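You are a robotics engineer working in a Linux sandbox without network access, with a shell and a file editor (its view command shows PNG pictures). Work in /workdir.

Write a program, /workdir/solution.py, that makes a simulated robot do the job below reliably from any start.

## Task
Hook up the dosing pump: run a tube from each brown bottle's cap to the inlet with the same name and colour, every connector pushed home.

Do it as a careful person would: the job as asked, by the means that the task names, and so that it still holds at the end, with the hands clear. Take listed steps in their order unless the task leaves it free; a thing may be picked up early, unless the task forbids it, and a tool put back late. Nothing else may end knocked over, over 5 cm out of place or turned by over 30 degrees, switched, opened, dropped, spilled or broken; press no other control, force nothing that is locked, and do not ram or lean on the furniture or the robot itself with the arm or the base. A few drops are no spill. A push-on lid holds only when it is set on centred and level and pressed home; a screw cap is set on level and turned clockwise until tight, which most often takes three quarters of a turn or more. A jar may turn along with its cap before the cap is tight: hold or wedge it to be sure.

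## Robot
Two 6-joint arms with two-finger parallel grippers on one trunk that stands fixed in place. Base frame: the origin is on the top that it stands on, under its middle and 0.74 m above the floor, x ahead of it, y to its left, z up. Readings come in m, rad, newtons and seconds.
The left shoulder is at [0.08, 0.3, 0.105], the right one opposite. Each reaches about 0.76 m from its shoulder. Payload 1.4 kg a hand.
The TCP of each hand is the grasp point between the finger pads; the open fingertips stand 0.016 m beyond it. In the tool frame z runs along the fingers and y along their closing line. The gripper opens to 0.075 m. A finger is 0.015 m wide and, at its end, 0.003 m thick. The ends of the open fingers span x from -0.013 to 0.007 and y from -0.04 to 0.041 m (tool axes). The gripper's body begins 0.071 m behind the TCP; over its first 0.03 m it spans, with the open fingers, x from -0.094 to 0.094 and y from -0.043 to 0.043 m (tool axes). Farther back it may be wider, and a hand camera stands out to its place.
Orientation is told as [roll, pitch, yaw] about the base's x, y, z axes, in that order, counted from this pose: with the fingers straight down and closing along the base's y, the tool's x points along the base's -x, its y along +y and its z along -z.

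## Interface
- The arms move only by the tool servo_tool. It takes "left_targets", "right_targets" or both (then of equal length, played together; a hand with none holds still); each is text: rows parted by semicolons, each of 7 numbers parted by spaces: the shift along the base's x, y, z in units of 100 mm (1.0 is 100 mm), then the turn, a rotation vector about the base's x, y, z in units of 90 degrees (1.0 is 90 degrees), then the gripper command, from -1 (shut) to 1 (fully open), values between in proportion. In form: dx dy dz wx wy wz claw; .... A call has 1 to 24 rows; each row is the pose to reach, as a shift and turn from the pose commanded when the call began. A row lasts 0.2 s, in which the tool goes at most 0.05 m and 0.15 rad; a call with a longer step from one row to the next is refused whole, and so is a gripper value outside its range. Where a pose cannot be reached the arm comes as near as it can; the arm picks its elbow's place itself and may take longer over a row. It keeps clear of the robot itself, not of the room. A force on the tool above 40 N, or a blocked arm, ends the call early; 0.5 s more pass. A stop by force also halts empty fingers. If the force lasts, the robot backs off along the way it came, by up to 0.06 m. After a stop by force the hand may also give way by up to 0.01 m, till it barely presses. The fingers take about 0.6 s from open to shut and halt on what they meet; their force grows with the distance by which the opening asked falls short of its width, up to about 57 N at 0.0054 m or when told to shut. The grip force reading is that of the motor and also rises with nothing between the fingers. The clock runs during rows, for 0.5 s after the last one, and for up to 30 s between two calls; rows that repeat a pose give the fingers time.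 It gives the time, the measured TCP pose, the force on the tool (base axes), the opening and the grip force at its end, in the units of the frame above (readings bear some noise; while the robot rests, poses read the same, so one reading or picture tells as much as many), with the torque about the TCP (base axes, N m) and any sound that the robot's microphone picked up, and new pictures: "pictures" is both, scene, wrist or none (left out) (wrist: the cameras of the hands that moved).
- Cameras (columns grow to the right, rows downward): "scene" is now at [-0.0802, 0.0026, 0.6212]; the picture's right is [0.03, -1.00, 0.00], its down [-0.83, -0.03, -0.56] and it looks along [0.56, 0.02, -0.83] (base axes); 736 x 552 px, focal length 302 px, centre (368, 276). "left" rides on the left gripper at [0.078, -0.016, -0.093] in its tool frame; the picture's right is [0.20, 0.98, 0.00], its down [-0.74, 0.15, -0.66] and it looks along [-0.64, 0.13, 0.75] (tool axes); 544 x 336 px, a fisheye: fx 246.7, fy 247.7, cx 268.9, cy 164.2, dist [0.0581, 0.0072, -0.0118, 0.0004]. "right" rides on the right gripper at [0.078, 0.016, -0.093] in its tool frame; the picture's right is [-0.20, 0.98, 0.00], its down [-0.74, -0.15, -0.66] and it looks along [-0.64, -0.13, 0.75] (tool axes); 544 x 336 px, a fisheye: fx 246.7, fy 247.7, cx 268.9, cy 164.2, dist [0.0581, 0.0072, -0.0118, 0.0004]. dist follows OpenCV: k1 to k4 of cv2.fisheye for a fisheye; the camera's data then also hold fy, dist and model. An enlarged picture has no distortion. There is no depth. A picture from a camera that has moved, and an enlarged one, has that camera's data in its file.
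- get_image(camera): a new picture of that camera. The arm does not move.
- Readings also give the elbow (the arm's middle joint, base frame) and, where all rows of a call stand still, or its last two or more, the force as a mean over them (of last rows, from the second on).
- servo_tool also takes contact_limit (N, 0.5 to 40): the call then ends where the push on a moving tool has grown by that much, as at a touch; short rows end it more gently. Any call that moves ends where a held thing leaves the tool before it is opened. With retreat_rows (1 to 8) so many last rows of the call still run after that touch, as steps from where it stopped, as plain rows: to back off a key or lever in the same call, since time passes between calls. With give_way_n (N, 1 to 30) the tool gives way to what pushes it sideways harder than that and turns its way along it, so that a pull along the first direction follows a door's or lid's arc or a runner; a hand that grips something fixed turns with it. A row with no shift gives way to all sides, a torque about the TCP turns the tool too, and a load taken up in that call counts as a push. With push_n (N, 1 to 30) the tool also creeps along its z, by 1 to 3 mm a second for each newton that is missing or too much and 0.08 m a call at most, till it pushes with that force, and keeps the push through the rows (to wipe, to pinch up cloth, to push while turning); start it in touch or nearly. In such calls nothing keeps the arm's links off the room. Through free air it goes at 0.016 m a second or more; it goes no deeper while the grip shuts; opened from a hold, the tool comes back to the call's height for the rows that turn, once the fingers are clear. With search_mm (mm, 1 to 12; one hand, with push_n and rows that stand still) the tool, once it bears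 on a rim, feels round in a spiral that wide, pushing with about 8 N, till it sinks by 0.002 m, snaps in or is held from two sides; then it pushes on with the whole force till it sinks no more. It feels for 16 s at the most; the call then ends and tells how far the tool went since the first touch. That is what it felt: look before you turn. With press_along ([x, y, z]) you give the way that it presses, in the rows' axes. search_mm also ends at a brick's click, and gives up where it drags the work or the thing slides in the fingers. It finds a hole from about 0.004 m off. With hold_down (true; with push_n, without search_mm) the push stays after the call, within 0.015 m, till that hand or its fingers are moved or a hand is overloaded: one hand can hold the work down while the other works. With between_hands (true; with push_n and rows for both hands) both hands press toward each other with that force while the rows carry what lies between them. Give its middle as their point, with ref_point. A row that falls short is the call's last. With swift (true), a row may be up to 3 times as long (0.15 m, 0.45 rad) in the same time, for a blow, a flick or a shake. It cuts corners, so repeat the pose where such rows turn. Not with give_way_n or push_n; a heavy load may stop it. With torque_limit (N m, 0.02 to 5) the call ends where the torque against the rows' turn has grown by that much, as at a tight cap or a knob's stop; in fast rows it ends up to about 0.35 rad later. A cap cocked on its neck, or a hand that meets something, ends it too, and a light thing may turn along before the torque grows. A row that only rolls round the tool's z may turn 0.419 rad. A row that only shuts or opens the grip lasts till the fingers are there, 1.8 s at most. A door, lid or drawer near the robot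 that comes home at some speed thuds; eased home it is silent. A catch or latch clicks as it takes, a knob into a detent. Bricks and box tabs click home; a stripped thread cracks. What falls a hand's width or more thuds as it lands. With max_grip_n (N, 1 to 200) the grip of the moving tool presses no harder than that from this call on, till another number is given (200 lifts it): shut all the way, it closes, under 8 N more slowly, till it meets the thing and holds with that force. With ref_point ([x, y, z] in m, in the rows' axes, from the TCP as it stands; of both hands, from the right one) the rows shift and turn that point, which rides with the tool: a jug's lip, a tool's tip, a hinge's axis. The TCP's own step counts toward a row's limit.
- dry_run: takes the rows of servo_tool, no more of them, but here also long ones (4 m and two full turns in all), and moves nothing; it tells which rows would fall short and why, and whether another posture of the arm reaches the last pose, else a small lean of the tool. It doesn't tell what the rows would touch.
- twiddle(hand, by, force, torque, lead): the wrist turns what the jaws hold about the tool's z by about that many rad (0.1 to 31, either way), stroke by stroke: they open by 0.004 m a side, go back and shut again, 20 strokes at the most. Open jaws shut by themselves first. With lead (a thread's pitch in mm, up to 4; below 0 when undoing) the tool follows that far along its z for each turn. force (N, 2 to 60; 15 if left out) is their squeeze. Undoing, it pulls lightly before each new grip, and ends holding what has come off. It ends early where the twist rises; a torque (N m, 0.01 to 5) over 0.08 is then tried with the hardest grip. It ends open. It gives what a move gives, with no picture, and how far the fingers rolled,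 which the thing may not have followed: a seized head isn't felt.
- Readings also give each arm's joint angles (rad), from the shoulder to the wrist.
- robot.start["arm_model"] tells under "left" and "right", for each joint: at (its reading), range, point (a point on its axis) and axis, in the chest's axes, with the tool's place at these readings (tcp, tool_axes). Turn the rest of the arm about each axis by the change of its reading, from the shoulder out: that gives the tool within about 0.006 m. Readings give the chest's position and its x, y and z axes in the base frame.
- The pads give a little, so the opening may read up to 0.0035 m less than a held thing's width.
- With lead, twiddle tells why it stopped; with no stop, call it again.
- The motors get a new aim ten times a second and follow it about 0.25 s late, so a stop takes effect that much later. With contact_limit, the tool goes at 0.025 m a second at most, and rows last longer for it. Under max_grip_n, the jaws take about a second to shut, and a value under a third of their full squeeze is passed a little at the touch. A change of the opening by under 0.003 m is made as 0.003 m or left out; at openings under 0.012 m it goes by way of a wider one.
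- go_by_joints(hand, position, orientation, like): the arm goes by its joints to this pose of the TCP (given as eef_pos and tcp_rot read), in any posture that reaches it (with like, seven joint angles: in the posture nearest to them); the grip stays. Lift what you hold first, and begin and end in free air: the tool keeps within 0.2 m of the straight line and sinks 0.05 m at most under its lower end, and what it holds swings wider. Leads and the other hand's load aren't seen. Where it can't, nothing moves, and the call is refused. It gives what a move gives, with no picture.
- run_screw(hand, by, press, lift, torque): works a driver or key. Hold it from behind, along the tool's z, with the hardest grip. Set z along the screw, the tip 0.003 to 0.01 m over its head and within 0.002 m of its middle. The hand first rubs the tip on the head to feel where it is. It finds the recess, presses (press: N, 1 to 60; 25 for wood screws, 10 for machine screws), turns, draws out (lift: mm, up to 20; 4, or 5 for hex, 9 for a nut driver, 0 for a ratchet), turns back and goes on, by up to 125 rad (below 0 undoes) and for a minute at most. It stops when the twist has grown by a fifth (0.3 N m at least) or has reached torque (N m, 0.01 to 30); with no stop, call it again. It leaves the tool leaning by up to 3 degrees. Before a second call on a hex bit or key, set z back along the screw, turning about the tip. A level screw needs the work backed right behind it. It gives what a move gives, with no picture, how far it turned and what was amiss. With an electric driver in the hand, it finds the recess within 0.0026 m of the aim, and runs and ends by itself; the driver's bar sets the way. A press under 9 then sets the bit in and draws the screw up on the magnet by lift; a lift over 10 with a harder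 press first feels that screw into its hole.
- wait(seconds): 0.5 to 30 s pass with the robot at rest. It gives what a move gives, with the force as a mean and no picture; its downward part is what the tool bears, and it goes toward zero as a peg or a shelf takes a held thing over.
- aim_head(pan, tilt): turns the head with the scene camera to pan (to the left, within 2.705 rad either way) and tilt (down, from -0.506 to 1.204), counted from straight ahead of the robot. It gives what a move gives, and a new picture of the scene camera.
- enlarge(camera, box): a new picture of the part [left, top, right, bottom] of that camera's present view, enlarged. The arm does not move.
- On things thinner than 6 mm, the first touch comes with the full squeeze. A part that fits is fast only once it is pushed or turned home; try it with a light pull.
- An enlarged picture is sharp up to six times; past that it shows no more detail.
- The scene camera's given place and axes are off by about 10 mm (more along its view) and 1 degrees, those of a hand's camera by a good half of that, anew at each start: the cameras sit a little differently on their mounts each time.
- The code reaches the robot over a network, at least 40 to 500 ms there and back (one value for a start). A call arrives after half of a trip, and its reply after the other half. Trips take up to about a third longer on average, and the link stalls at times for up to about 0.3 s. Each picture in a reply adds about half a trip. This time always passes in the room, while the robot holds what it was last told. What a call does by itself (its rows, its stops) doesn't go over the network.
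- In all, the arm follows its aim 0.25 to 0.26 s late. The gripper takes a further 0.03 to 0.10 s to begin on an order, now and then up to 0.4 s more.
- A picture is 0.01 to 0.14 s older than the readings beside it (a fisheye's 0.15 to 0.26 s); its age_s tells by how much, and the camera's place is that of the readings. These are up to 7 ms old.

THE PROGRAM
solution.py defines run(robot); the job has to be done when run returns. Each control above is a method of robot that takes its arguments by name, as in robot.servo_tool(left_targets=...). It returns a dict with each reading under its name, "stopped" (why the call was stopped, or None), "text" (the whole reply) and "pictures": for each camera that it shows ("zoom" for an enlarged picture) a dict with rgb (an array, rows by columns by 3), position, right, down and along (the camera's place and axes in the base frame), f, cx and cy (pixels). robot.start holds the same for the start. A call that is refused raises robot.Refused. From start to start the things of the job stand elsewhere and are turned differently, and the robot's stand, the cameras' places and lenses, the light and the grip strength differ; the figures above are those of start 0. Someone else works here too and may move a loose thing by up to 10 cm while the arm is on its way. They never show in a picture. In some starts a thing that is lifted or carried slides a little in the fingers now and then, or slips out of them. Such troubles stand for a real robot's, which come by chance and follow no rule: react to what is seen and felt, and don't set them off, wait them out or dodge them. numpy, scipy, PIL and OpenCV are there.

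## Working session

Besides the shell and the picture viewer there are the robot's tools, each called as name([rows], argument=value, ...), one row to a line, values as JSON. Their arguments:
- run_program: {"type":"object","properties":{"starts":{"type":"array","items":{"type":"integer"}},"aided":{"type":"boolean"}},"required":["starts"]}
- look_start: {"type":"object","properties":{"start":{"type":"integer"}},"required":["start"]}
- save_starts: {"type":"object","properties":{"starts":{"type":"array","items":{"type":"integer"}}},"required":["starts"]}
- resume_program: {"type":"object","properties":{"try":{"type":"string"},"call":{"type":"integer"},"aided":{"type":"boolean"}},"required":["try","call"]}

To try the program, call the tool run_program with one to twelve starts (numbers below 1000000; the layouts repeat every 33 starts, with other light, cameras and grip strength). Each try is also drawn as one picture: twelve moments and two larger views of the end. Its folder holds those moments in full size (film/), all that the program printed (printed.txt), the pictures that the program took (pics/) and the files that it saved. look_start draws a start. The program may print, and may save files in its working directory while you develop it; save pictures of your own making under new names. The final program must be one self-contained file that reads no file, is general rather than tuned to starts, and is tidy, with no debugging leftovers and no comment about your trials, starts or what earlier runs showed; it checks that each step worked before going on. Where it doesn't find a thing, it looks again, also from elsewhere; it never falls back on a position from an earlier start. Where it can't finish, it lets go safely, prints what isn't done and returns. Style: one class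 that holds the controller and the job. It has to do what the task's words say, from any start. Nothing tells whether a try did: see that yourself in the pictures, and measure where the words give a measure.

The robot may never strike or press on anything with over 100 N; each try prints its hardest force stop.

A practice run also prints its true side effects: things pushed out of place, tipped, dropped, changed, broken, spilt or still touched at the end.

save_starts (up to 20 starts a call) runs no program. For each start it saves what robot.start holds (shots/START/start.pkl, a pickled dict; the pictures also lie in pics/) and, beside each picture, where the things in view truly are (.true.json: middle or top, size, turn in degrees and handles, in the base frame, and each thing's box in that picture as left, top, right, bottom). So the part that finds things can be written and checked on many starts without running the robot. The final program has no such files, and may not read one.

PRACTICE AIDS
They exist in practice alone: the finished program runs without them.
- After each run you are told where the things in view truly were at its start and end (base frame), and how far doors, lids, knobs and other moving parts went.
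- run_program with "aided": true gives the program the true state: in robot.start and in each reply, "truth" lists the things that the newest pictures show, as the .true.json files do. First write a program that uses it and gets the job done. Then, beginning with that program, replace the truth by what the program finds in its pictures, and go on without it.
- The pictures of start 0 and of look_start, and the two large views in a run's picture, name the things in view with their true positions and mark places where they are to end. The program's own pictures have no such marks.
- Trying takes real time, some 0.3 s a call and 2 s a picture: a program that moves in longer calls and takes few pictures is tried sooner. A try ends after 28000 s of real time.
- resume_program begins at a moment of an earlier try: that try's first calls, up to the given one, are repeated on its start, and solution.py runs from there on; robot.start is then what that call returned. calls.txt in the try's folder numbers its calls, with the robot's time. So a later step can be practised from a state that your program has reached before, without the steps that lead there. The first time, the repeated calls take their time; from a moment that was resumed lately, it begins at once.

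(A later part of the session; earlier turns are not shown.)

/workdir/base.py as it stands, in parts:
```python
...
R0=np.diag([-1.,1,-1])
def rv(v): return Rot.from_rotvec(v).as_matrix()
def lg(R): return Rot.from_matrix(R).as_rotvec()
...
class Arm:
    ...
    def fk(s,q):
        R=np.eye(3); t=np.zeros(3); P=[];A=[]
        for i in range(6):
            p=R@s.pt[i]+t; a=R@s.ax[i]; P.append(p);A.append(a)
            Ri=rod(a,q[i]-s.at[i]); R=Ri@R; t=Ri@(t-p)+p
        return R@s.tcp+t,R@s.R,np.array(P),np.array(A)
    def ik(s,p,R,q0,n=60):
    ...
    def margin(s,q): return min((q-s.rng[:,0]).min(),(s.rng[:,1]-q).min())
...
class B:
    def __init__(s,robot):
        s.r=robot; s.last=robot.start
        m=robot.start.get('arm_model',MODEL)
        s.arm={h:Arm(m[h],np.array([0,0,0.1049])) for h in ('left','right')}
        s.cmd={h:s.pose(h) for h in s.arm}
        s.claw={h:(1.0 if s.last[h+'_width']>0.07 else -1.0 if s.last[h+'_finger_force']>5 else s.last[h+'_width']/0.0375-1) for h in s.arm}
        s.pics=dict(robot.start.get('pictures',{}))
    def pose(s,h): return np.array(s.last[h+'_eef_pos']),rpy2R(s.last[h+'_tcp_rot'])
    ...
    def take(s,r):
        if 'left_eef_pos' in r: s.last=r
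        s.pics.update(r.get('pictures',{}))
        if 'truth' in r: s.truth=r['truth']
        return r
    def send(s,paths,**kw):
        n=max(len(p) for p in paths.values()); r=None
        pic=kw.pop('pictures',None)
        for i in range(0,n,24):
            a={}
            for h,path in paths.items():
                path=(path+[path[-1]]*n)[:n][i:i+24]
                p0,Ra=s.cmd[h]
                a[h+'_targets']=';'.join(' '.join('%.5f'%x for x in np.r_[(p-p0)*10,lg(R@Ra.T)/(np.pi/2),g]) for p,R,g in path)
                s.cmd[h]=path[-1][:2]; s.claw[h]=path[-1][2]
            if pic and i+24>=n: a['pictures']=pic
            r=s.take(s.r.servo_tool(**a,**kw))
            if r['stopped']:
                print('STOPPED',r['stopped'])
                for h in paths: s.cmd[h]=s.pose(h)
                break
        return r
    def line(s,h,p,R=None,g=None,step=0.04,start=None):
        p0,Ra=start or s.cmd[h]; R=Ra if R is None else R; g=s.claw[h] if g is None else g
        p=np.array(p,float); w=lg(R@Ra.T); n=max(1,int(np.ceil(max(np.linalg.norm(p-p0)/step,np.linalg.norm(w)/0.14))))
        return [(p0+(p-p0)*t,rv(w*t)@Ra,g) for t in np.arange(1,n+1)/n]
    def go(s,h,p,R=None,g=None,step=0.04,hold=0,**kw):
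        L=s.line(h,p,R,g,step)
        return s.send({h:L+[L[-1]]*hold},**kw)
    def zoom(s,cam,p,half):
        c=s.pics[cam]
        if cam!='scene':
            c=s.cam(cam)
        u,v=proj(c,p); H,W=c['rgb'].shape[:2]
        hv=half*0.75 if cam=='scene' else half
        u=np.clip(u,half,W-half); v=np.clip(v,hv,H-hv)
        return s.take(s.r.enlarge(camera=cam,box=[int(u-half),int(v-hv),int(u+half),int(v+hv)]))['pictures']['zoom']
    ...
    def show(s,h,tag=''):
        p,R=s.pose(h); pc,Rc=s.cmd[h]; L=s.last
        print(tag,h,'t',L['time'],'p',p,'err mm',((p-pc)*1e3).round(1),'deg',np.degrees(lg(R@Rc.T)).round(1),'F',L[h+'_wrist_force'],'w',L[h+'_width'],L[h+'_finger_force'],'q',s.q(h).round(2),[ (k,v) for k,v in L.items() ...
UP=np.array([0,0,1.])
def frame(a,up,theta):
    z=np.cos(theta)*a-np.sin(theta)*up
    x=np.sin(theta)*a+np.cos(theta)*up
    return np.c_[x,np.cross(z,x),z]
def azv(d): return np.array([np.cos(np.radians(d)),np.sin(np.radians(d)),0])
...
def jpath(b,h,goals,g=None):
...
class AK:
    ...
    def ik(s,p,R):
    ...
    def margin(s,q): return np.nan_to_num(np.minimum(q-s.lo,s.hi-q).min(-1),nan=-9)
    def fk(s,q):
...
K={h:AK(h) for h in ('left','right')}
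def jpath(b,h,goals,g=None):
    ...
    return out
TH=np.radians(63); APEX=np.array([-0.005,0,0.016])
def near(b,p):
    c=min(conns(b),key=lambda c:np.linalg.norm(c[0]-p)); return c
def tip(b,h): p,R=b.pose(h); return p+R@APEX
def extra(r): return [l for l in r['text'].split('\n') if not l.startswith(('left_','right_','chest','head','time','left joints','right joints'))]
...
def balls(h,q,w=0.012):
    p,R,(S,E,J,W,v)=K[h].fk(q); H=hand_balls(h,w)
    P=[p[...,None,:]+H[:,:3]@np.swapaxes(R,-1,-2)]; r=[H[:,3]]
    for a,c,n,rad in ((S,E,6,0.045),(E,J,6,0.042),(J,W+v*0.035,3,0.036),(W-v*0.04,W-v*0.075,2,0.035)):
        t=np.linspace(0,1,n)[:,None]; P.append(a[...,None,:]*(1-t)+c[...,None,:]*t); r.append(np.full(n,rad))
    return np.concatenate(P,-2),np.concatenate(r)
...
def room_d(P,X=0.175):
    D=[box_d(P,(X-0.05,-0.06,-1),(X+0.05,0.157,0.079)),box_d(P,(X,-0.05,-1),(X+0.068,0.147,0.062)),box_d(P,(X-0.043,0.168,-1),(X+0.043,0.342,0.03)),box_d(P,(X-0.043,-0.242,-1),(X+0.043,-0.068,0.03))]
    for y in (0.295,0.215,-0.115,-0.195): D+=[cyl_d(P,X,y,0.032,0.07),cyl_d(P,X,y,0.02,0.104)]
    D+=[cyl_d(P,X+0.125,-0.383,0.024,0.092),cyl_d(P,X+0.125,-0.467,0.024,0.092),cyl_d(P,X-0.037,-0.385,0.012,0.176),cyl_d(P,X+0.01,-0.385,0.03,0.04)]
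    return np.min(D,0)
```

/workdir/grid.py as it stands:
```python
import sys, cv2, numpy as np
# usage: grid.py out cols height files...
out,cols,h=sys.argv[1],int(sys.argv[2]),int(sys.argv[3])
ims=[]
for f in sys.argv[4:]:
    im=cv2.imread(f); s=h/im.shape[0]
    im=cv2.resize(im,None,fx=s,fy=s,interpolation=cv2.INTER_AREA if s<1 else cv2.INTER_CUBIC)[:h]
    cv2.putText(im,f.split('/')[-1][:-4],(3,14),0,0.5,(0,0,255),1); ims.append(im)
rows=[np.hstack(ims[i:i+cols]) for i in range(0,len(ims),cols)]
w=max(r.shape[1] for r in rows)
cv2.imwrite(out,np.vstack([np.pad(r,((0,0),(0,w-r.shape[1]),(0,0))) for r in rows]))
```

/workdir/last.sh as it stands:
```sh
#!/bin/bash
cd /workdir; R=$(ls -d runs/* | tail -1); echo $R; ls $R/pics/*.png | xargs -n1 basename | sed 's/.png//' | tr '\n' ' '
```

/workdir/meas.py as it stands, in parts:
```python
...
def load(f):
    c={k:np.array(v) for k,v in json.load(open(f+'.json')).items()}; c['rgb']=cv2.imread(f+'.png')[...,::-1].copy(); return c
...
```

```bash
cd /workdir && cat > e4.py <<'E'
def run(robot):
    b=B(robot); X=0.175; th=np.radians(58)
    S={'marine cap':(X,0.295,0.104),'violet cap':(X,0.215,0.104),'marine in':(X,0.124,0.079),'citrus in':(X,0.074,0.079),'violet in':(X,0.024,0.079),'amber in':(X,-0.026,0.079),'amber cap':(X,-0.115,0.104),'citrus cap':(X,-0.195,0.104)}
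    out=open('dry.txt','w')
    for h in K:
      o='right' if h=='left' else 'left'; sg=1 if o=='left' else -1
      b.send({h:jpath(b,h,[([0.33,-sg*0.22,0.16],frame(-UP,azv(-sg*120),th))]),o:jpath(b,o,[([0.3,sg*0.55,0.15],rv([0,0,sg*0.8])@R0)])})
      for n,p in S.items():
        for az in range(-180,180,10):
            R=frame(-UP,azv(az),th); p1=np.array(p)+UP*0.012-R@APEX
            q=K[h].ik(p1,R)
            if K[h].margin(q)<0.08: continue
            P,r=balls(h,q); far=np.linalg.norm(P-p,axis=-1)>0.04
            if (room_d(P,X)-r)[far].min()<0.005: continue
            q0=K[h].ik(*b.cmd[h]); Ps,Rs,_=K[h].fk(q0+(q-q0)*np.linspace(0,1,7)[1:,None]); p0,Ra=b.cmd[h]
            rows=';'.join(' '.join('%.4f'%x for x in np.r_[(a-p0)*10,lg(c@Ra.T)/(np.pi/2),1]) for a,c in zip(Ps,Rs))
            try: t=robot.dry_run(**{h+'_targets':rows})['text']
            except robot.Refused as e: t='REF '+str(e)
            print(h,n,az,t,file=out)
E
cat base.py e4.py > solution.py
```

```text
(no output)
```

run_program(starts=[0], aided=true)

```text
start 0: the program crashed; ended at 0 s after 0 calls; force stops 0; side effects: none; picture: runs/011_start0/film.png
truly, at the start (base frame, m): feed tube middle [0.398, 0.099, 0.003]; tube connector middle [0.41, -0.148, 0.006], turned 3.0 degrees; tube connector middle [0.387, 0.345, 0.006], turned -177.0 degrees; feed tube middle [0.255, -0.028, 0.004]; tube connector middle [0.269, -0.275, 0.006], turned 2.0 degrees; tube connector middle [0.227, 0.217, 0.006], turned -170.0 degrees; feed tube middle [0.317, 0.08, 0.003]; tube connector middle [0.321, -0.167, 0.006], turned 1.0 degrees; tube connector middle [0.312, 0.327, 0.006], turned -179.0 degrees; feed tube middle [0.251, 0.049, 0.003]; tube connector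 middle [0.232, -0.197, 0.006], turned -5.0 degrees; tube connector middle [0.271, 0.295, 0.006], turned 176.0 degrees; catch bottle middle [0.3, -0.383, 0.046], turned 90.0 degrees; catch bottle middle [0.3, -0.467, 0.046], turned 90.0 degrees; marine feed bottle middle [0.175, 0.295, 0.055], turned 90.0 degrees; black divider middle [0.395, 0.525, 0.03], turned 90.0 degrees
truly, at the end (base frame, m): feed tube middle [0.398, 0.099, 0.003]; tube connector middle [0.41, -0.148, 0.006], turned 3.0 degrees; tube connector middle [0.387, 0.345, 0.006], turned -177.0 degrees; feed tube middle [0.255, -0.028, 0.004]; tube connector middle [0.269, -0.275, 0.006], turned 2.0 degrees; tube connector middle [0.227, 0.217, 0.006], turned -170.0 degrees; feed tube middle [0.317, 0.08, 0.003]; tube connector middle [0.321, -0.167, 0.006], turned 1.0 degrees; tube connector middle [0.312, 0.327, 0.006], turned -179.0 degrees; feed tube middle [0.251, 0.049, 0.003]; tube connector middle [0.232, -0.197, 0.006], turned -5.0 degrees; tube connector middle [0.271, 0.295, 0.006], turned 176.0 degrees; catch bottle middle [0.3, -0.383, 0.046], turned 90.0 degrees; catch bottle middle [0.3, -0.467, 0.046], turned 90.0 degrees; marine feed bottle middle [0.175, 0.295, 0.055], turned 90.0 degrees; black divider middle [0.395, 0.525, 0.03], turned 90.0 degrees
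Traceback (most recent call last):
  File "solution.py", line 208, in run
    b.send({h:jpath(b,h,[([0.33,-sg*0.22,0.16],frame(-UP,azv(-sg*120),th))]),o:jpath(b,o,[([0.3,sg*0.55,0.15],rv([0,0,sg*0.8])@R0)])})
                                                                               ~~~~~^^^^^^^^^^^^^^^^^^^^^^^^^^^^^^^^^^^^^^^^^^^^^^^^
  File "solution.py", line 163, in jpath
    q=K[h].ik(np.array(p),R); assert K[h].margin(q)>0,(h,p,q)
                                     ^^^^^^^^^^^^^^^^
AssertionError: ('right', [0.3, -0.55, 0.15], array([-0.8051,  0.4877,  1.1153,  1.5386,  0.    , -0.0051]))
```

```bash
cd /workdir; R=$(ls -d runs/* | tail -1); ls $R; grep -v "fall short" $R/dry.txt | head -3;  grep -v "fall short" $R/dry.txt | awk '{k=$1" "$2" "$3; a[k]=a[k]" "$4} END{for(k in a) print k":"a[k]}' | sort; grep "fall short" $R/dry.txt | sed 's/hand would fall short//' | cut -c1-170 | head -60
```

```text
dry.txt
film
film.png
pics
printed.txt
solution.py
```

```bash
cd /workdir && sed -i 's/rv(\[0,0,sg\*0.8\])@R0/rv([0,0,sg*0.8])@rv([0,-0.4,0])@R0/; s/\[0.33,-sg\*0.22,0.16\]/[0.33,-sg*0.12,0.16]/; s/azv(-sg\*120)/azv(-sg*110)/' e4.py && cat base.py e4.py > solution.py && cat > fake.py <<'E'
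# offline stand-in: follows the rows exactly, to catch unreachable waypoints before a run
import pickle, runpy, numpy as np, json, sys
from scipy.spatial.transform import Rotation as Rot
class Fake:
    class Refused(Exception): pass
    def __init__(s):
        s.start=pickle.load(open('/workdir/shots/0/start.pkl','rb')); s.start['truth']=json.load(open('/workdir/shots/0/pics/000_scene.true.json'))['things']; s.s=dict(s.start)
    def servo_tool(s,**k):
        s.s=dict(s.s)
        for h in ('left','right'):
            if h+'_targets' in k:
                r=np.array(k[h+'_targets'].split(';')[-1].split(),float)
                s.s[h+'_eef_pos']=list(np.array(s.s[h+'_eef_pos'])+r[:3]/10)
                s.s[h+'_tcp_rot']=list((Rot.from_rotvec(r[3:6]*np.pi/2)*Rot.from_euler('xyz',s.s[h+'_tcp_rot'])).as_euler('xyz'))
        return s.s
    def enlarge(s,**k): return dict(s.s,pictures={'zoom':s.start['pictures']['scene']})
    def __getattr__(s,n): return lambda **k: s.s
import os; os.chdir('/tmp')
runpy.run_path('/workdir/solution.py')['run'](Fake()); print('fake ok')
E
python3 fake.py | tail -3
```

```text
fake ok
```

run_program(starts=[0], aided=true)

```text
start 0: the program ran to its end; ended at 25 s after 141 calls; force stops 0; side effects: none; picture: runs/012_start0/film.png
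truly, at the start (base frame, m): feed tube middle [0.398, 0.099, 0.003]; tube connector middle [0.41, -0.148, 0.006], turned 3.0 degrees; tube connector middle [0.387, 0.345, 0.006], turned -177.0 degrees; feed tube middle [0.255, -0.028, 0.004]; tube connector middle [0.269, -0.275, 0.006], turned 2.0 degrees; tube connector middle [0.227, 0.217, 0.006], turned -170.0 degrees; feed tube middle [0.317, 0.08, 0.003]; tube connector middle [0.321, -0.167, 0.006], turned 1.0 degrees; tube connector middle [0.312, 0.327, 0.006], turned -179.0 degrees; feed tube middle [0.251, 0.049, 0.003]; tube connector middle [0.232, -0.197, 0.006], turned -5.0 degrees; tube connector middle [0.271, 0.295, 0.006], turned 176.0 degrees; catch bottle middle [0.3, -0.383, 0.046], turned 90.0 degrees; catch bottle middle [0.3, -0.467, 0.046], turned 90.0 degrees; marine feed bottle middle [0.175, 0.295, 0.055], turned 90.0 degrees; black divider middle [0.395, 0.525, 0.03], turned 90.0 degrees
truly, at the end (base frame, m): feed tube middle [0.398, 0.099, 0.003]; tube connector middle [0.41, -0.148, 0.006], turned 3.0 degrees; tube connector middle [0.387, 0.345, 0.006], turned -177.0 degrees; feed tube middle [0.255, -0.028, 0.004]; tube connector middle [0.269, -0.275, 0.006], turned 2.0 degrees; tube connector middle [0.227, 0.217, 0.006], turned -170.0 degrees; feed tube middle [0.317, 0.08, 0.003]; tube connector middle [0.321, -0.167, 0.006], turned 1.0 degrees; tube connector middle [0.312, 0.327, 0.006], turned -179.0 degrees; feed tube middle [0.251, 0.049, 0.003]; tube connector middle [0.232, -0.197, 0.006], turned -5.0 degrees; tube connector middle [0.271, 0.295, 0.006], turned 176.0 degrees; yellow divider middle [0.305, 0.525, 0.03], turned 90.0 degrees; scent card middle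 [0.275, 0.525, 0.033], turned 90.0 degrees; yellow divider middle [0.335, 0.525, 0.03], turned 90.0 degrees; black divider middle [0.365, 0.525, 0.03], turned 90.0 degrees
```

```bash
cd /workdir; R=$(ls -d runs/* | tail -1); grep -v "fall short" $R/dry.txt | head -3;  grep -v "fall short" $R/dry.txt | awk '{k=$1" "$2" "$3; a[k]=a[k]" "$4} END{for(k in a) print k":"a[k]}' | sort; grep "fall short" $R/dry.txt | sed 's/hand would fall short//' | cut -c1-150 | head -50
```

```text
left marine in -180 every row is in reach
left marine in 60 every row is in reach
left marine in 140 every row is in reach
left amber cap: -180 30 40 50 60 110 120 130 140 150 160 170
left amber in: -170 30 40 120 130 140 150
left citrus cap: 40 50 60 110 120 130 140 150 160 170
left citrus in: -180 50 60 110 120 130 140 150 160 170
left marine in: -180 60 140 150 160 170
left violet in: 40 120 130 140 150 160
right amber cap: -180 -170 -160 -150 -140 -90 -80 -70 -60
right amber in: -160 -150 -140 -130 -120 -110 -60 -50 -40
right citrus in: -180 -170 -140 -130 -120 -40 -30
right marine cap: -110 -60 -50
right marine in: -180 -170 -160 -150 -140 -130 -120 -40 -30
right violet cap: -170 -160 -150 -140 -130 -120 -110 -60 -50 -40
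right violet in: -150 -140 -130 -120 -110 -60 -50 -40 -30 170
left violet cap 140 left : row 4, 5, 6 (row 4: the arm would meet the robot's body; short by 0.015 m and 0.035 rad; no clear posture reaches the last 
left violet cap 150 left : row 4, 5, 6 (row 4: the arm would meet the robot's body; short by 0.003 m and 0.017 rad; no clear posture reaches the last 
left marine in 110 left : row 5, 6 (row 5: the arm would meet the robot's body; short by 0.012 m and 0.0 rad; no clear posture reaches the last pose f
left marine in 120 left : row 5, 6 (row 5: the arm would meet the robot's body; short by 0.019 m and 0.035 rad; no clear posture reaches the last pose
left marine in 130 left : row 5, 6 (row 5: the arm would meet the robot's body; short by 0.019 m and 0.07 rad; no clear posture reaches the last pose 
left violet in -180 left : row 6 (row 6: the arm would meet the robot's body; short by 0.03 m and 0.297 rad; no clear posture reaches the last pose fr
left violet in 170 left : row 6 (row 6: the arm would meet the robot's body; short by 0.011 m and 0.087 rad; no clear posture reaches the last pose fr
left amber in -180 left : row 6 (row 6: the arm would meet the robot's body; short by 0.038 m and 0.279 rad; no clear posture reaches the last pose fr
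left amber in 160 left : row 6 (row 6: the arm would meet the robot's body; short by 0.022 m and 0.122 rad; no clear posture reaches the last pose fro
left amber in 170 left : row 6 (row 6: the arm would meet the robot's body; short by 0.034 m and 0.209 rad; no clear posture reaches the last pose fro
right marine cap -150 right : row 6 (row 6: the arm would meet the other arm; short by 0.06 m and 0.122 rad; no clear posture reaches the last pose fr
right marine cap -140 right : row 6 (row 6: the arm would meet the other arm; short by 0.025 m and 0.035 rad; no clear posture reaches the last pose f
right marine cap -130 right : row 6 (row 6: the arm would meet the other arm; short by 0.012 m and 0.017 rad; no clear posture reaches the last pose f
right marine cap -120 right : row 6 (row 6: the arm would meet the other arm; short by 0.005 m and 0.0 rad; no clear posture reaches the last pose fro
right citrus in -160 right : row 6 (row 6: the arm would meet the robot's body; short by 0.02 m and 0.087 rad; no clear posture reaches the last pose 
right citrus in -150 right : row 6 (row 6: the arm would meet the robot's body; short by 0.014 m and 0.052 rad; no clear posture reaches the last pose
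right violet in -180 right : row 6 (row 6: the arm would meet the robot's body; short by 0.04 m and 0.297 rad; no clear posture reaches the last pose 
right violet in -170 right : row 6 (row 6: the arm would meet the robot's body; short by 0.035 m and 0.227 rad; no clear posture reaches the last pose
right violet in -160 right : row 6 (row 6: the arm would meet the robot's body; short by 0.021 m and 0.122 rad; no clear posture reaches the last pose
right amber in -180 right : row 6 (row 6: the arm would meet the robot's body; short by 0.031 m and 0.314 rad; no clear posture reaches the last pose 
right amber in -170 right : row 6 (row 6: the arm would meet the robot's body; short by 0.009 m and 0.07 rad; no clear posture reaches the last pose f
right amber cap -130 right : row 5, 6 (row 5: the arm would meet the robot's body; short by 0.005 m and 0.017 rad; no clear posture reaches the last p
right amber cap -120 right : row 5, 6 (row 5: the arm would meet the robot's body; short by 0.006 m and 0.017 rad; no clear posture reaches the last p
right amber cap -110 right : row 5, 6 (row 5: the arm would meet the robot's body; short by 0.003 m and 0.0 rad; no clear posture reaches the last pos
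right amber cap -100 right : row 6 (row 6: the arm would meet the robot's body; short by 0.011 m and 0.017 rad; no clear posture reaches the last pose
right citrus cap -160 right : row 6 (row 6: the arm would meet the robot's body; short by 0.01 m and 0.14 rad; no clear posture reaches the last pose 
right citrus cap -150 right : row 4, 5, 6 (row 4: the arm would meet the robot's body; short by 0.007 m and 0.035 rad; no clear posture reaches the la
right citrus cap -140 right : row 4, 5, 6 (row 4: the arm would meet the robot's body; short by 0.018 m and 0.052 rad; no clear posture reaches the la
right citrus cap -130 right : row 4, 5, 6 (row 4: the arm would meet the robot's body; short by 0.011 m and 0.017 rad; no clear posture reaches the la
right citrus cap -120 right : row 5, 6 (row 5: the arm would meet the robot's body; short by 0.027 m and 0.035 rad; no clear posture reaches the last 
right citrus cap -110 right : row 6 (row 6: the arm would meet the robot's body; short by 0.025 m and 0.035 rad; no clear posture reaches the last pos
```

```bash
cd /workdir && python3 - <<'E'
s=open('base.py').read()
s=s.replace("""            if r['stopped']:
                print('STOPPED',r['stopped'])
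                for h in paths: s.cmd[h]=s.pose(h)
                break""","""            s.aim=dict(s.cmd)
            for h in s.cmd: s.cmd[h]=s.pose(h)
            if r['stopped']:
                print('STOPPED',r['stopped'][:90])
                break""").replace("pc,Rc=s.cmd[h]; L","pc,Rc=s.aim[h]; L").replace("TH=np.radians(63)","TH=np.radians(59)")
s=s.replace("""                p0,Ra=s.cmd[h]
                a[h""","""                p0,Ra=s.cmd[h]
                if np.linalg.norm(path[0][0]-p0)>0.049 or np.linalg.norm(lg(path[0][1]@Ra.T))>0.149: p0,Ra=s.aim[h]
                a[h""")
s=s.replace("s.pics=dict(robot.start.get('pictures',{}))","s.pics=dict(robot.start.get('pictures',{})); s.aim=dict(s.cmd); s.truth=robot.start.get('truth')")
s+='''
def tpick(b,T,back=0.007):
    W=0.034/0.0375-1
    G={}
    for h,(c,a) in T.items():
        R=frame(a,UP,TH); p=c*[1,1,0]-a*back-R@APEX; G[h]=(p,R)
    b.send({h:jpath(b,h,[(G[h][0]+UP*0.08,frame(T[h][1],UP,1.5)),(G[h][0]+UP*0.025,G[h][1])],W) for h in T},pictures='wrist')
    for h in T:
        b.zoom(h,b.pose(h)[0]+b.pose(h)[1]@[0.0,0,0.008],50)
        r=b.go(h,G[h][0]-UP*0.006,G[h][1],step=0.01,contact_limit=4); b.show(h,'down')
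        b.go(h,b.cmd[h][0],g=-1,hold=4)
        b.zoom(h,b.pose(h)[0]+b.pose(h)[1]@[0.0,0,0.008],50)
    b.send({h:b.line(h,b.cmd[h][0]+UP*0.08+T[h][1]*-0.02,frame(T[h][1],UP,1.5),step=0.02) for h in T})
def talign(b,h,S,zs=(0.045,0.030,0.022,0.022),pics=True):
    b.take(b.r.get_image(camera='scene'))
    for dz in zs:
        c,yaw,tilt=near(b,tip(b,h))
        b.go(h,b.cmd[h][0]+S+UP*dz-c,pictures='both' if pics else 'scene')
        c,yaw,tilt=near(b,tip(b,h)); print(' off mm',(c-S)*1e3,yaw,tilt)
        if pics: b.zoom(h,b.pose(h)[0]+b.pose(h)[1]@[0.0,0,0.008]-UP*(dz/2-0.005),50+dz*500)
'''
open('base.py','w').write(s)
E
cat > e3.py <<'E'
def run(robot):
    b=B(robot)
    T={'left':(np.array([0.387,0.345,0.006]),azv(93)),'right':(np.array([0.410,-0.148,0.006]),azv(-87))}
    tpick(b,T)
    h='left'; S=np.array([0.1765,0.124,0.079]); R=frame(-UP,azv(155),TH)
    goal={'left':[([0.29,0.15,0.16],frame(-UP,azv(100),TH)),([0.22,0.11,0.16],frame(-UP,azv(125),TH)),(S+UP*0.06-R@APEX,R)],'right':[([0.34,-0.08,0.16],frame(-UP,azv(-90),TH)),([0.32,-0.05,0.16],frame(-UP,azv(-80),TH))]}
    b.send({h:jpath(b,h,goal[h]) for h in T},pictures='both'); b.show(h)
    talign(b,h,S)
    b.zoom('scene',S,61)
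    p0=b.pose(h)[0]
    for i in range(4):
        r=b.go(h,b.cmd[h][0]-UP*0.006,pictures='scene'); b.show(h,'push'); print(extra(r),near(b,tip(b,h)))
        b.zoom(h,b.pose(h)[0]+b.pose(h)[1]@[0.0,0,0.008],50)
    r=b.go(h,b.cmd[h][0],hold=10,push_n=25,press_along=[0,0,-1],pictures='both'); b.show(h,'press'); print(extra(r))
    c,yaw,tilt=near(b,tip(b,h)); print(c,yaw,tilt)
    b.zoom(h,b.pose(h)[0]+b.pose(h)[1]@[0.0,0,0.008],50)
    b.zoom('scene',S,100)
E
cat base.py e3.py > solution.py; python3 fake.py | tail -1
```

```text
fake ok
```

run_program(starts=[0], aided=true)

```text
start 0: the program ran to its end; ended at 33 s after 32 calls; force stops 0; side effects: feed tube a is still touched; feed tube b is still touched; picture: runs/013_start0/film.png
truly, at the start (base frame, m): feed tube middle [0.398, 0.099, 0.003]; tube connector middle [0.41, -0.148, 0.006], turned 3.0 degrees; tube connector middle [0.387, 0.345, 0.006], turned -177.0 degrees; feed tube middle [0.255, -0.028, 0.004]; tube connector middle [0.269, -0.275, 0.006], turned 2.0 degrees; tube connector middle [0.227, 0.217, 0.006], turned -170.0 degrees; feed tube middle [0.317, 0.08, 0.003]; tube connector middle [0.321, -0.167, 0.006], turned 1.0 degrees; tube connector middle [0.312, 0.327, 0.006], turned -179.0 degrees; feed tube middle [0.251, 0.049, 0.003]; tube connector middle [0.232, -0.197, 0.006], turned -5.0 degrees; tube connector middle [0.271, 0.295, 0.006], turned 176.0 degrees; catch bottle middle [0.3, -0.383, 0.046], turned 90.0 degrees; catch bottle middle [0.3, -0.467, 0.046], turned 90.0 degrees; marine feed bottle middle [0.175, 0.295, 0.055], turned 90.0 degrees; black divider middle [0.395, 0.525, 0.03], turned 90.0 degrees
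truly, at the end (base frame, m): feed tube middle [0.33, 0.072, 0.178]; tube connector middle [0.316, -0.044, 0.161], turned 31.0 degrees; tube connector middle [0.189, 0.119, 0.09], turned -95.0 degrees; feed tube middle [0.255, -0.028, 0.004]; tube connector middle [0.269, -0.275, 0.006], turned 2.0 degrees; tube connector middle [0.227, 0.217, 0.006], turned -170.0 degrees; feed tube middle [0.317, 0.08, 0.003]; tube connector middle [0.321, -0.167, 0.006], turned 1.0 degrees; tube connector middle [0.312, 0.327, 0.006], turned -179.0 degrees; feed tube middle [0.251, 0.049, 0.003]; tube connector middle [0.232, -0.197, 0.006], turned -5.0 degrees; tube connector middle [0.271, 0.295, 0.006], turned 176.0 degrees; dosing pump middle [0.184, 0.049, 0.039], turned 90.0 degrees; violet feed bottle middle [0.175, 0.215, 0.055], turned 90.0 degrees; marine feed bottle middle [0.175, 0.295, 0.055], turned 90.0 degrees; amber feed bottle middle [0.175, -0.115, 0.055], turned 90.0 degrees
STOPPED stopped in row 4 (left hand): the force on the tool changed by as much as was asked; the c
down left t 6.5 p [0.3884 0.3346 0.015 ] err mm [0.8 0.5 4.7] deg [ 0.4 -0.3 -0.3] F [-0.4, 0.1, 0.6] w 0.0342 0.3 q [ 0.26  0.49  1.87  0.96  2.09 -1.21] []
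STOPPED stopped in row 4 (right hand): the force on the tool changed by as much as was asked; the 
down right t 10.8 p [ 0.4109 -0.1362  0.024 ] err mm [ 1.5  0.9 13.7] deg [ 0.5 -0.1  0.4] F [-0.3, 1.0, 0.3] w 0.0342 0.1 q [ 0.7   0.89  1.15  1.44  1.99 -0.86] []
 left t 19.2 p [0.1618 0.132  0.1454] err mm [0.1 1.1 2.4] deg [0.3 0.3 1.2] F [0.8, -0.2, -0.2] w 0.0104 57.1 q [ 1.63 -0.78  2.42  0.98  2.5   0.95] []
 off mm [ 2.5  3.  42. ] -90.0 5
 off mm [ 0.5 -3.  37. ] -90.0 5
 off mm [ 0.5  1.  20. ] -90.0 5
 off mm [-0.5  1.  20. ] -90.0 5
push left t 25.4 p [0.1467 0.1124 0.1122] err mm [-0.7 -0.8  4.3] deg [-0.1  0.1  0.1] F [0.1, -0.4, 0.4] w 0.0104 57.2 q [ 1.73 -0.66  2.51  0.88  2.54  1.08] []
[] (array([0.175, 0.124, 0.097]), -90.0, 5)
push left t 26.7 p [0.1477 0.1114 0.1094] err mm [ 1.  -1.   3.2] deg [-0.6 -0.4 -0.1] F [-2.9, 1.9, 4.2] w 0.0104 56.8 q [ 1.73 -0.66  2.53  0.85  2.55  1.08] []
[] (array([0.176, 0.123, 0.094]), -90.0, 5)
push left t 27.8 p [0.1474 0.1113 0.1082] err mm [-0.3 -0.1  4.8] deg [ 0.2 -0.3  0. ] F [-5.4, 2.0, 8.3] w 0.0104 56.6 q [ 1.73 -0.66  2.53  0.85  2.56  1.08] []
[] (array([0.176, 0.123, 0.094]), -90.0, 5)
push left t 28.9 p [0.1487 0.1113 0.1069] err mm [1.3 0.  4.7] deg [-0.1 -0.4 -0.1] F [-9.0, 5.6, 11.6] w 0.0104 56.9 q [ 1.73 -0.66  2.54  0.83  2.56  1.07] []
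[] (array([0.177, 0.123, 0.094]), -91.0, 5)
press left t 32.0 p [0.1632 0.1013 0.0955] err mm [ 14.5 -10.  -11.4] deg [-5.2 -7.   2.9] F [-6.7, 8.1, 19.4] w 0.0104 57.6 q [ 1.74 -0.63  2.67  0.59  2.7   1.04] []
[]
[0.189 0.119 0.09 ] -95.0 44
```

```bash
/workdir/last.sh; cd /workdir; R=$(ls -d runs/* | tail -1); head -9 $R/printed.txt | cut -c1-200
```

```text
runs/013_start0
000_left 000_right 000_scene 001_left 001_right 002_zoom 006_zoom 007_zoom 011_zoom 013_left 013_right 013_scene 014_scene 015_left 015_scene 016_zoom 017_left 017_scene 018_zoom 019_left 019_scene 020_zoom 021_left 021_scene 022_zoom 023_zoom 024_scene 025_zoom 026_scene 027_zoom 028_scene 029_zoom 030_scene 031_zoom 032_left 032_scene 033_zoom 034_zoom STOPPED stopped in row 4 (left hand): the force on the tool changed by as much as was asked; the c
down left t 6.5 p [0.3884 0.3346 0.015 ] err mm [0.8 0.5 4.7] deg [ 0.4 -0.3 -0.3] F [-0.4, 0.1, 0.6] w 0.0342 0.3 q [ 0.26  0.49  1.87  0.96  2.09 -1.21] []
STOPPED stopped in row 4 (right hand): the force on the tool changed by as much as was asked; the 
down right t 10.8 p [ 0.4109 -0.1362  0.024 ] err mm [ 1.5  0.9 13.7] deg [ 0.5 -0.1  0.4] F [-0.3, 1.0, 0.3] w 0.0342 0.1 q [ 0.7   0.89  1.15  1.44  1.99 -0.86] []
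 left t 19.2 p [0.1618 0.132  0.1454] err mm [0.1 1.1 2.4] deg [0.3 0.3 1.2] F [0.8, -0.2, -0.2] w 0.0104 57.1 q [ 1.63 -0.78  2.42  0.98  2.5   0.95] []
 off mm [ 2.5  3.  42. ] -90.0 5
 off mm [ 0.5 -3.  37. ] -90.0 5
 off mm [ 0.5  1.  20. ] -90.0 5
 off mm [-0.5  1.  20. ] -90.0 5
```

```bash
cd /workdir && P=runs/013_start0/pics; python3 grid.py v/a.png 4 400 $P/016_zoom.png $P/018_zoom.png $P/022_zoom.png $P/025_zoom.png $P/027_zoom.png $P/029_zoom.png $P/031_zoom.png $P/033_zoom.png $P/023_zoom.png $P/034_zoom.png $P/021_scene.png; cat runs/013_start0/calls.txt | tr '\n' ';'
```

```text
1 3.8 s servo_tool;2 4.1 s enlarge;3 6.5 s servo_tool;4 8.3 s servo_tool;5 8.4 s enlarge;6 8.6 s enlarge;7 10.8 s servo_tool;8 12.6 s servo_tool;9 12.7 s enlarge;10 14.4 s servo_tool;11 19.2 s servo_tool;12 19.5 s get_image;13 20.6 s servo_tool;14 20.9 s enlarge;15 21.8 s servo_tool;16 22.0 s enlarge;17 22.9 s servo_tool;18 23.1 s enlarge;19 24.1 s servo_tool;20 24.3 s enlarge;21 24.5 s enlarge;22 25.4 s servo_tool;23 25.6 s enlarge;24 26.7 s servo_tool;25 26.9 s enlarge;26 27.8 s servo_tool;27 28.0 s enlarge;28 28.9 s servo_tool;29 29.1 s enlarge;30 32.0 s servo_tool;31 32.2 s enlarge;32 32.4 s enlarge;
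```

View /workdir/v/a.png

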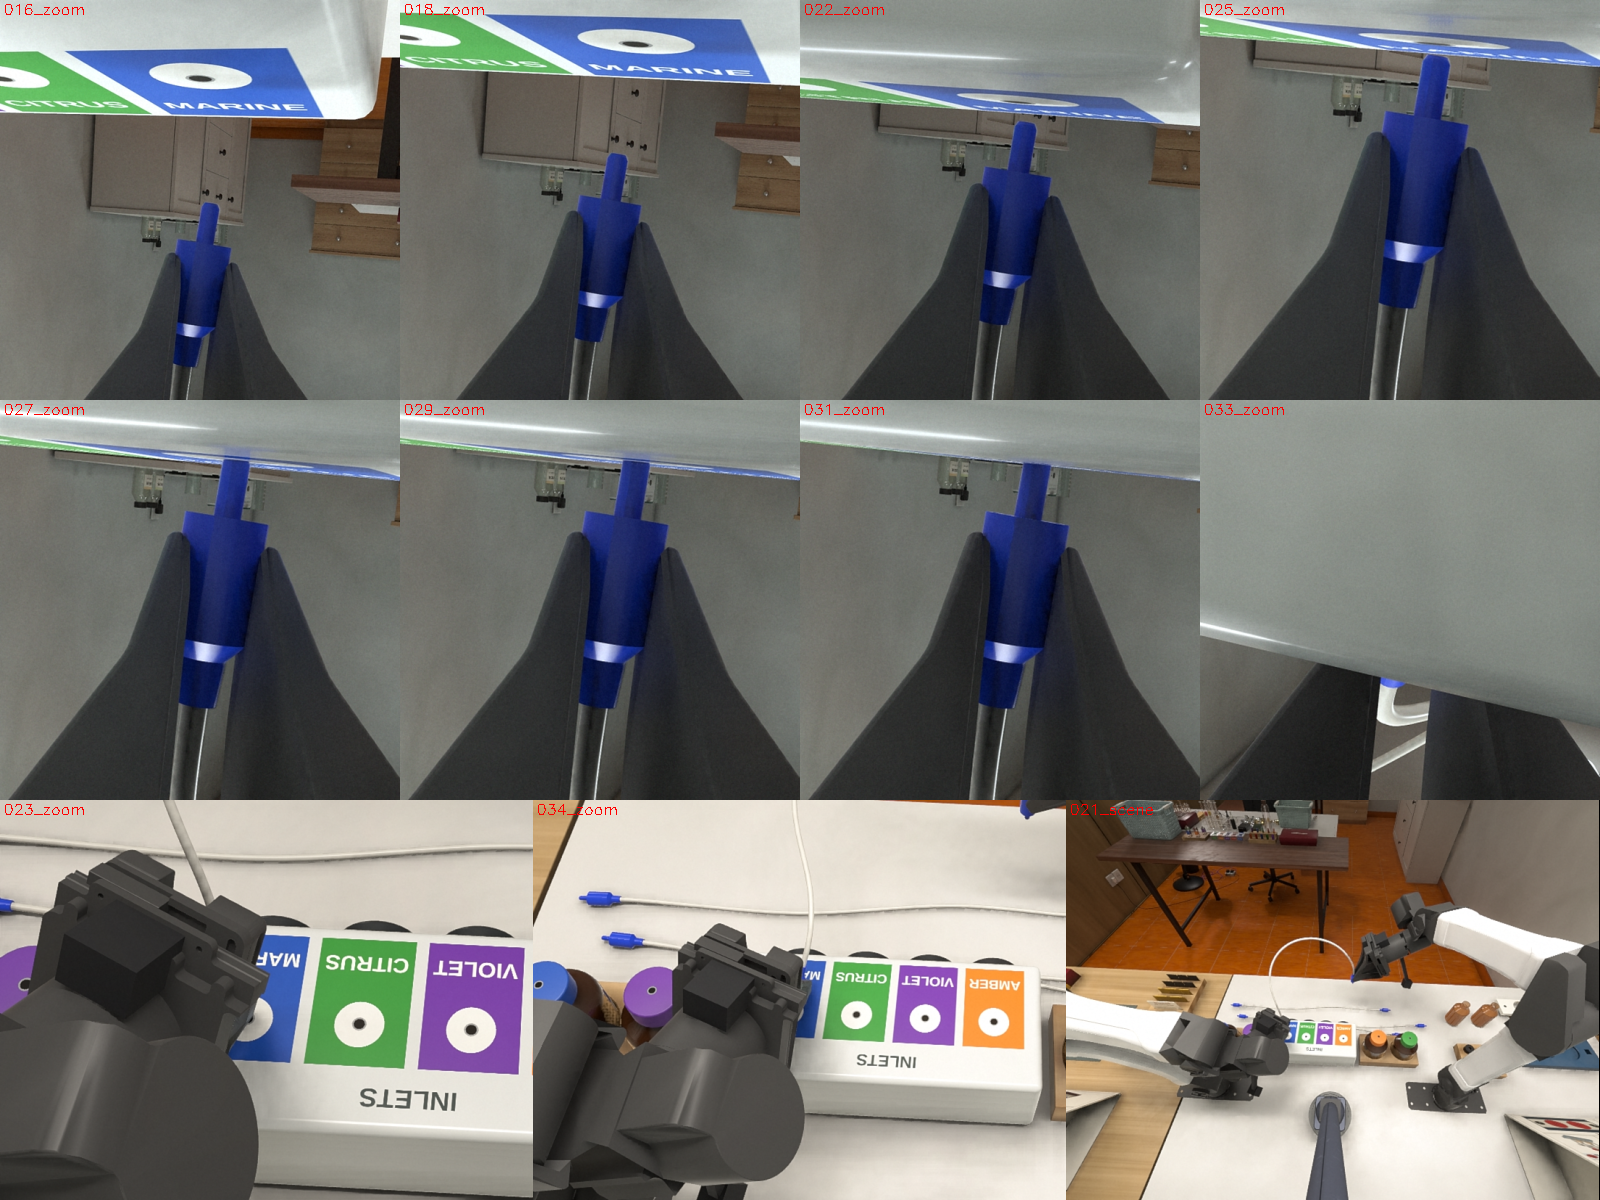

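```bash
cd /workdir && cat >> base.py <<'E'
def jac(h,q,pt=None):
    p,R,(S,E,J,W,v)=K[h].fk(q); n=np.array([-np.sin(q[0]),np.cos(q[0]),0]); pt=p if pt is None else pt
    A=np.array([UP,n,n,n,-v,R[:,2]]); P=np.array([K[h].base,S,E,J,W,W])
    return np.vstack([np.cross(A,pt-P).T,A.T])
def wrench(b,h): return np.r_[b.last[h+'_wrist_force'],b.last[h+'_wrist_torque']]
def myq(b,h):
    q=b.q(h).copy(); q[4]-=np.pi/2
    return q*([-1,1,1,1,1,-1] if h=='left' else [1,1,1,1,-1,1])
def rows(p0,R0_,L): return ';'.join(' '.join('%.5f'%x for x in np.r_[(p-p0)*10,lg(R@R0_.T)/(np.pi/2),g]) for p,R,g in L)
E
cat > e5.py <<'E'
def run(robot):
    b=B(robot); out=[]
    rng=np.random.default_rng(0)
    for h,pt,az in (('left',[0.34,0.20,0.0],None),('right',[0.36,-0.05,0.0],-110)):
        R=frame(azv(90),UP,1.4) if az is None else frame(-UP,azv(az),np.radians(25))
        pt=np.array(pt)-R@APEX
        b.send({h:jpath(b,h,[(pt+UP*0.06,R),(pt+UP*0.025,R)],-1)})
        qc=K[h].ik(*b.pose(h))
        def to(qn):
            nonlocal qc
            p0,Ra,_=K[h].fk(qc); L=[K[h].fk(qc+(qn-qc)*t)[:2]+(-1,) for t in (1/3,2/3,1,1,1)]
            r=b.take(robot.servo_tool(**{h+'_targets':rows(p0,Ra,L)})); qc=qn
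            out.append(dict(h=h,qc=list(qc),q=list(myq(b,h)),w=list(wrench(b,h)),st=r['stopped'],pose=list(b.pose(h)[0])))
        for i in range(6): to(K[h].ik(pt+UP*(0.02-0.008*i),R))
        q1=qc.copy()
        for j in range(6):
            for s in (1,-1):
                d=np.zeros(6); d[j]=s*(0.015 if j<3 else 0.07); to(q1+d)
        to(K[h].ik(pt+UP*0.04,R)); b.cmd[h]=b.pose(h)
    json.dump(out,open('id.json','w'))
E
cat base.py e5.py > solution.py; python3 fake.py | tail -1
```

```text
fake ok
```

run_program(starts=[0], aided=true)

```text
start 0: the program ran to its end; ended at 69 s after 40 calls; force stops 0; side effects: none; picture: runs/014_start0/film.png
truly, at the start (base frame, m): feed tube middle [0.398, 0.099, 0.003]; tube connector middle [0.41, -0.148, 0.006], turned 3.0 degrees; tube connector middle [0.387, 0.345, 0.006], turned -177.0 degrees; feed tube middle [0.255, -0.028, 0.004]; tube connector middle [0.269, -0.275, 0.006], turned 2.0 degrees; tube connector middle [0.227, 0.217, 0.006], turned -170.0 degrees; feed tube middle [0.317, 0.08, 0.003]; tube connector middle [0.321, -0.167, 0.006], turned 1.0 degrees; tube connector middle [0.312, 0.327, 0.006], turned -179.0 degrees; feed tube middle [0.251, 0.049, 0.003]; tube connector middle [0.232, -0.197, 0.006], turned -5.0 degrees; tube connector middle [0.271, 0.295, 0.006], turned 176.0 degrees; catch bottle middle [0.3, -0.383, 0.046], turned 90.0 degrees; catch bottle middle [0.3, -0.467, 0.046], turned 90.0 degrees; marine feed bottle middle [0.175, 0.295, 0.055], turned 90.0 degrees; black divider middle [0.395, 0.525, 0.03], turned 90.0 degrees
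truly, at the end (base frame, m): feed tube middle [0.398, 0.099, 0.003]; tube connector middle [0.41, -0.148, 0.006], turned 3.0 degrees; tube connector middle [0.387, 0.345, 0.006], turned -177.0 degrees; feed tube middle [0.255, -0.028, 0.004]; tube connector middle [0.269, -0.275, 0.006], turned 2.0 degrees; tube connector middle [0.227, 0.217, 0.006], turned -170.0 degrees; feed tube middle [0.317, 0.08, 0.003]; tube connector middle [0.321, -0.167, 0.006], turned 1.0 degrees; tube connector middle [0.312, 0.327, 0.006], turned -179.0 degrees; feed tube middle [0.251, 0.049, 0.003]; tube connector middle [0.232, -0.197, 0.006], turned -5.0 degrees; tube connector middle [0.271, 0.295, 0.006], turned 176.0 degrees; violet feed bottle middle [0.175, 0.215, 0.055], turned 90.0 degrees; amber feed bottle middle [0.175, -0.115, 0.055], turned 90.0 degrees; marine feed bottle middle [0.175, 0.295, 0.055], turned 90.0 degrees; dosing pump middle [0.184, 0.049, 0.039], turned 90.0 degrees
```

```bash
cd /workdir; R=$(ls -d runs/* | tail -1); python3 - $R <<'E'
from base import *
import sys
D=json.load(open(sys.argv[1]+'/id.json'))
for h in K:
    d=[x for x in D if x['h']==h]
    E=np.array([np.array(x['qc'])-x['q'] for x in d]); T=np.array([-jac(h,np.array(x['q'])).T@x['w'] for x in d])
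    for e,t,x in zip(E,T,d): print(e.round(3),t.round(2),np.array(x['w'][:3]),x['st'] or '')
    for j in range(6):
        c=np.polyfit(E[:,j],T[:,j],1); print(h,j+1,c.round(2),np.std(T[:,j]-np.polyval(c,E[:,j])).round(3))
E
```

```text
[ 0.001 -0.006  0.    -0.003  0.001 -0.001] [-0.13  0.02 -0.05 -0.08 -0.08  0.02] [0.  0.4 0.2] 
[-0.001 -0.001 -0.004 -0.002  0.001 -0.003] [-0.11 -0.06  0.    0.06 -0.    0.01] [ 0.3  0.2 -0.3] 
[-0.003 -0.     0.    -0.005  0.001 -0.006] [ 0.01  0.08  0.04 -0.05  0.02  0.03] [-0.1 -0.1  0.4] 
[-0.003  0.005  0.005 -0.014  0.001 -0.006] [0.39 1.14 1.2  0.2  0.01 0.02] [ 0.7 -1.8  3.7] 
[ 0.001  0.017  0.02  -0.037 -0.004 -0.006] [ 0.58  2.36  2.03 -0.   -0.15  0.  ] [ 0.4 -2.3  8.2] 
[ 0.008  0.029  0.03  -0.063 -0.013 -0.006] [ 1.33  3.58  2.81 -0.21  0.    0.05] [-1.1 -4.4 12.7] 
[ 0.021  0.034  0.026 -0.058 -0.013 -0.006] [ 1.56  3.52  2.85 -0.16  0.11  0.06] [-1.3 -5.2 12.5] 
[-0.     0.034  0.023 -0.056 -0.021 -0.006] [ 0.73  2.97  2.14 -0.4  -0.25  0.02] [-0.9 -2.3 11. ] 
[ 0.013  0.048  0.021 -0.054 -0.021 -0.006] [ 1.36  4.33  3.16 -0.49 -0.17  0.03] [-1.7 -4.2 15.8] 
[ 0.013  0.019  0.023 -0.056 -0.023 -0.006] [ 1.38  3.21  2.2  -0.47  0.06  0.08] [-2.5 -4.  11.8] 
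[ 0.013  0.038  0.031 -0.049 -0.023 -0.006] [ 1.15  3.92  2.85 -0.44 -0.17  0.09] [-1.6 -3.7 14.3] 
[ 0.011  0.033  0.01  -0.058 -0.021 -0.006] [ 1.07  2.66  1.45 -0.71  0.06  0.13] [-3.2 -2.7 10.2] 
[ 0.011  0.033  0.025  0.003 -0.02  -0.011] [ 1.36  3.47  2.97 -0.01 -0.04  0.02] [-0.4 -4.8 12.1] 
[ 0.013  0.036  0.019 -0.119 -0.025 -0.005] [ 1.57  4.38  2.98 -0.72 -0.17  0.05] [-2.8 -4.5 16.4] 
[ 0.016  0.034  0.019 -0.053  0.035 -0.001] [ 1.46  3.23  2.29 -0.38  0.19  0.13] [-2.5 -4.5 11.7] 
[ 0.011  0.036  0.021 -0.053 -0.083 -0.005] [ 0.26  3.48  2.33 -0.57 -0.69 -0.01] [-0.6 -0.6 12.9] 
[ 0.011  0.034  0.023 -0.061 -0.016  0.011] [ 1.06  2.86  1.8  -0.61  0.03  0.14] [-2.5 -3.1 10.9] 
[ 0.011  0.033  0.023 -0.049 -0.025 -0.019] [ 0.78  2.96  1.88 -0.62 -0.25  0.04] [-1.8 -2.1 11.3] 
[-0.003 -0.021 -0.023  0.014 -0.013 -0.015] [ 0.03 -0.05 -0.05  0.03  0.    0.04] [-0.2 -0.1 -0.3] 
left 1 [68.39  0.32] 0.323
left 2 [75.49  0.79] 0.509
left 3 [71.33  0.74] 0.505
left 4 [ 7.18 -0.01] 0.171
left 5 [7.03 0.03] 0.109
left 6 [3.09 0.07] 0.039
[ 0.001 -0.007  0.     0.    -0.002  0.003] [-0.14  0.19  0.12 -0.04 -0.02 -0.03] [-0.3  0.3  0.7] 
[ 0.001 -0.006  0.001  0.001 -0.002  0.004] [0.35 0.3  0.29 0.08 0.13 0.03] [ 0.7 -0.6  0.8] 
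[ 0.001 -0.001  0.011 -0.014 -0.002  0.004] [ 0.11  1.72  1.27  0.14 -0.02  0.01] [ 0.  -0.4  5. ] 
[ 0.002  0.014  0.023 -0.039 -0.005  0.004] [ 0.17  3.7   1.86 -0.39 -0.05 -0.09] [-2.7 -2.7 11.4] 
[ 0.001  0.031  0.035 -0.065 -0.005  0.004] [ 0.18  5.18  2.62 -0.51 -0.11 -0.07] [-3.8 -3.8 15.9] 
[ 0.001  0.05   0.04  -0.081 -0.007  0.004] [ 0.32  6.59  3.66 -0.37 -0.13 -0.11] [-3.9 -4.2 20. ] 
[ 0.014  0.05   0.038 -0.079 -0.007  0.004] [ 1.13  6.16  2.86 -0.8   0.2  -0.08] [-3.9 -7.  19.2] 
[-0.     0.05   0.037 -0.075 -0.026  0.003] [ 0.47  5.78  3.06 -0.45 -0.08 -0.07] [-3.5 -4.5 17.7] 
[ 0.011  0.065  0.035 -0.075 -0.026  0.003] [ 0.64  6.74  2.99 -0.95 -0.1  -0.18] [-5.7 -6.7 21. ] 
[ 0.011  0.037  0.035 -0.074 -0.026  0.001] [ 1.15  5.54  2.93 -0.46  0.19 -0.04] [-2.3 -5.8 17.1] 
[ 0.009  0.057  0.041 -0.065 -0.024  0.001] [ 1.03  6.71  3.5  -0.51  0.1  -0.07] [-3.6 -6.4 20.5] 
[ 0.011  0.049  0.023 -0.077 -0.026  0.001] [ 0.65  5.2   1.76 -1.19 -0.02 -0.15] [-5.7 -6.8 16.7] 
[ 0.009  0.05   0.038 -0.011 -0.024  0.001] [ 0.74  5.62  3.14 -0.26  0.01 -0.04] [-2.5 -4.6 16.9] 
[ 0.011  0.052  0.033 -0.14  -0.024 -0.004] [ 0.78  6.26  2.68 -1.04 -0.03 -0.15] [-5.2 -6.9 19.9] 
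[ 0.015  0.052  0.033 -0.07   0.028 -0.001] [ 1.53  5.48  2.39 -0.85  0.36 -0.07] [-3.2 -7.7 17.3] 
[ 0.004  0.056  0.03  -0.068 -0.073 -0.003] [-0.3   5.81  2.44 -0.92 -0.46 -0.17] [-6.6 -4.5 18.2] 
[ 0.009  0.052  0.033 -0.065 -0.014  0.017] [ 0.23  5.39  2.22 -0.91 -0.13 -0.09] [-5.4 -5.3 17. ] 
[ 0.006  0.05   0.037 -0.081 -0.028 -0.02 ] [ 0.42  6.    2.62 -0.9  -0.17 -0.21] [-5.4 -5.7 18.8] 
[ 0.004 -0.034 -0.019  0.014 -0.021  0.022] [0.22 0.26 0.36 0.17 0.08 0.03] [ 0.8 -0.1  0.6] 
right 1 [74.52  0.06] 0.275
right 2 [77.88  1.9 ] 0.635
right 3 [60.34  0.66] 0.354
right 4 [ 9.14 -0.02] 0.227
right 5 [6.19 0.09] 0.12
right 6 [ 5.02 -0.1 ] 0.054
```

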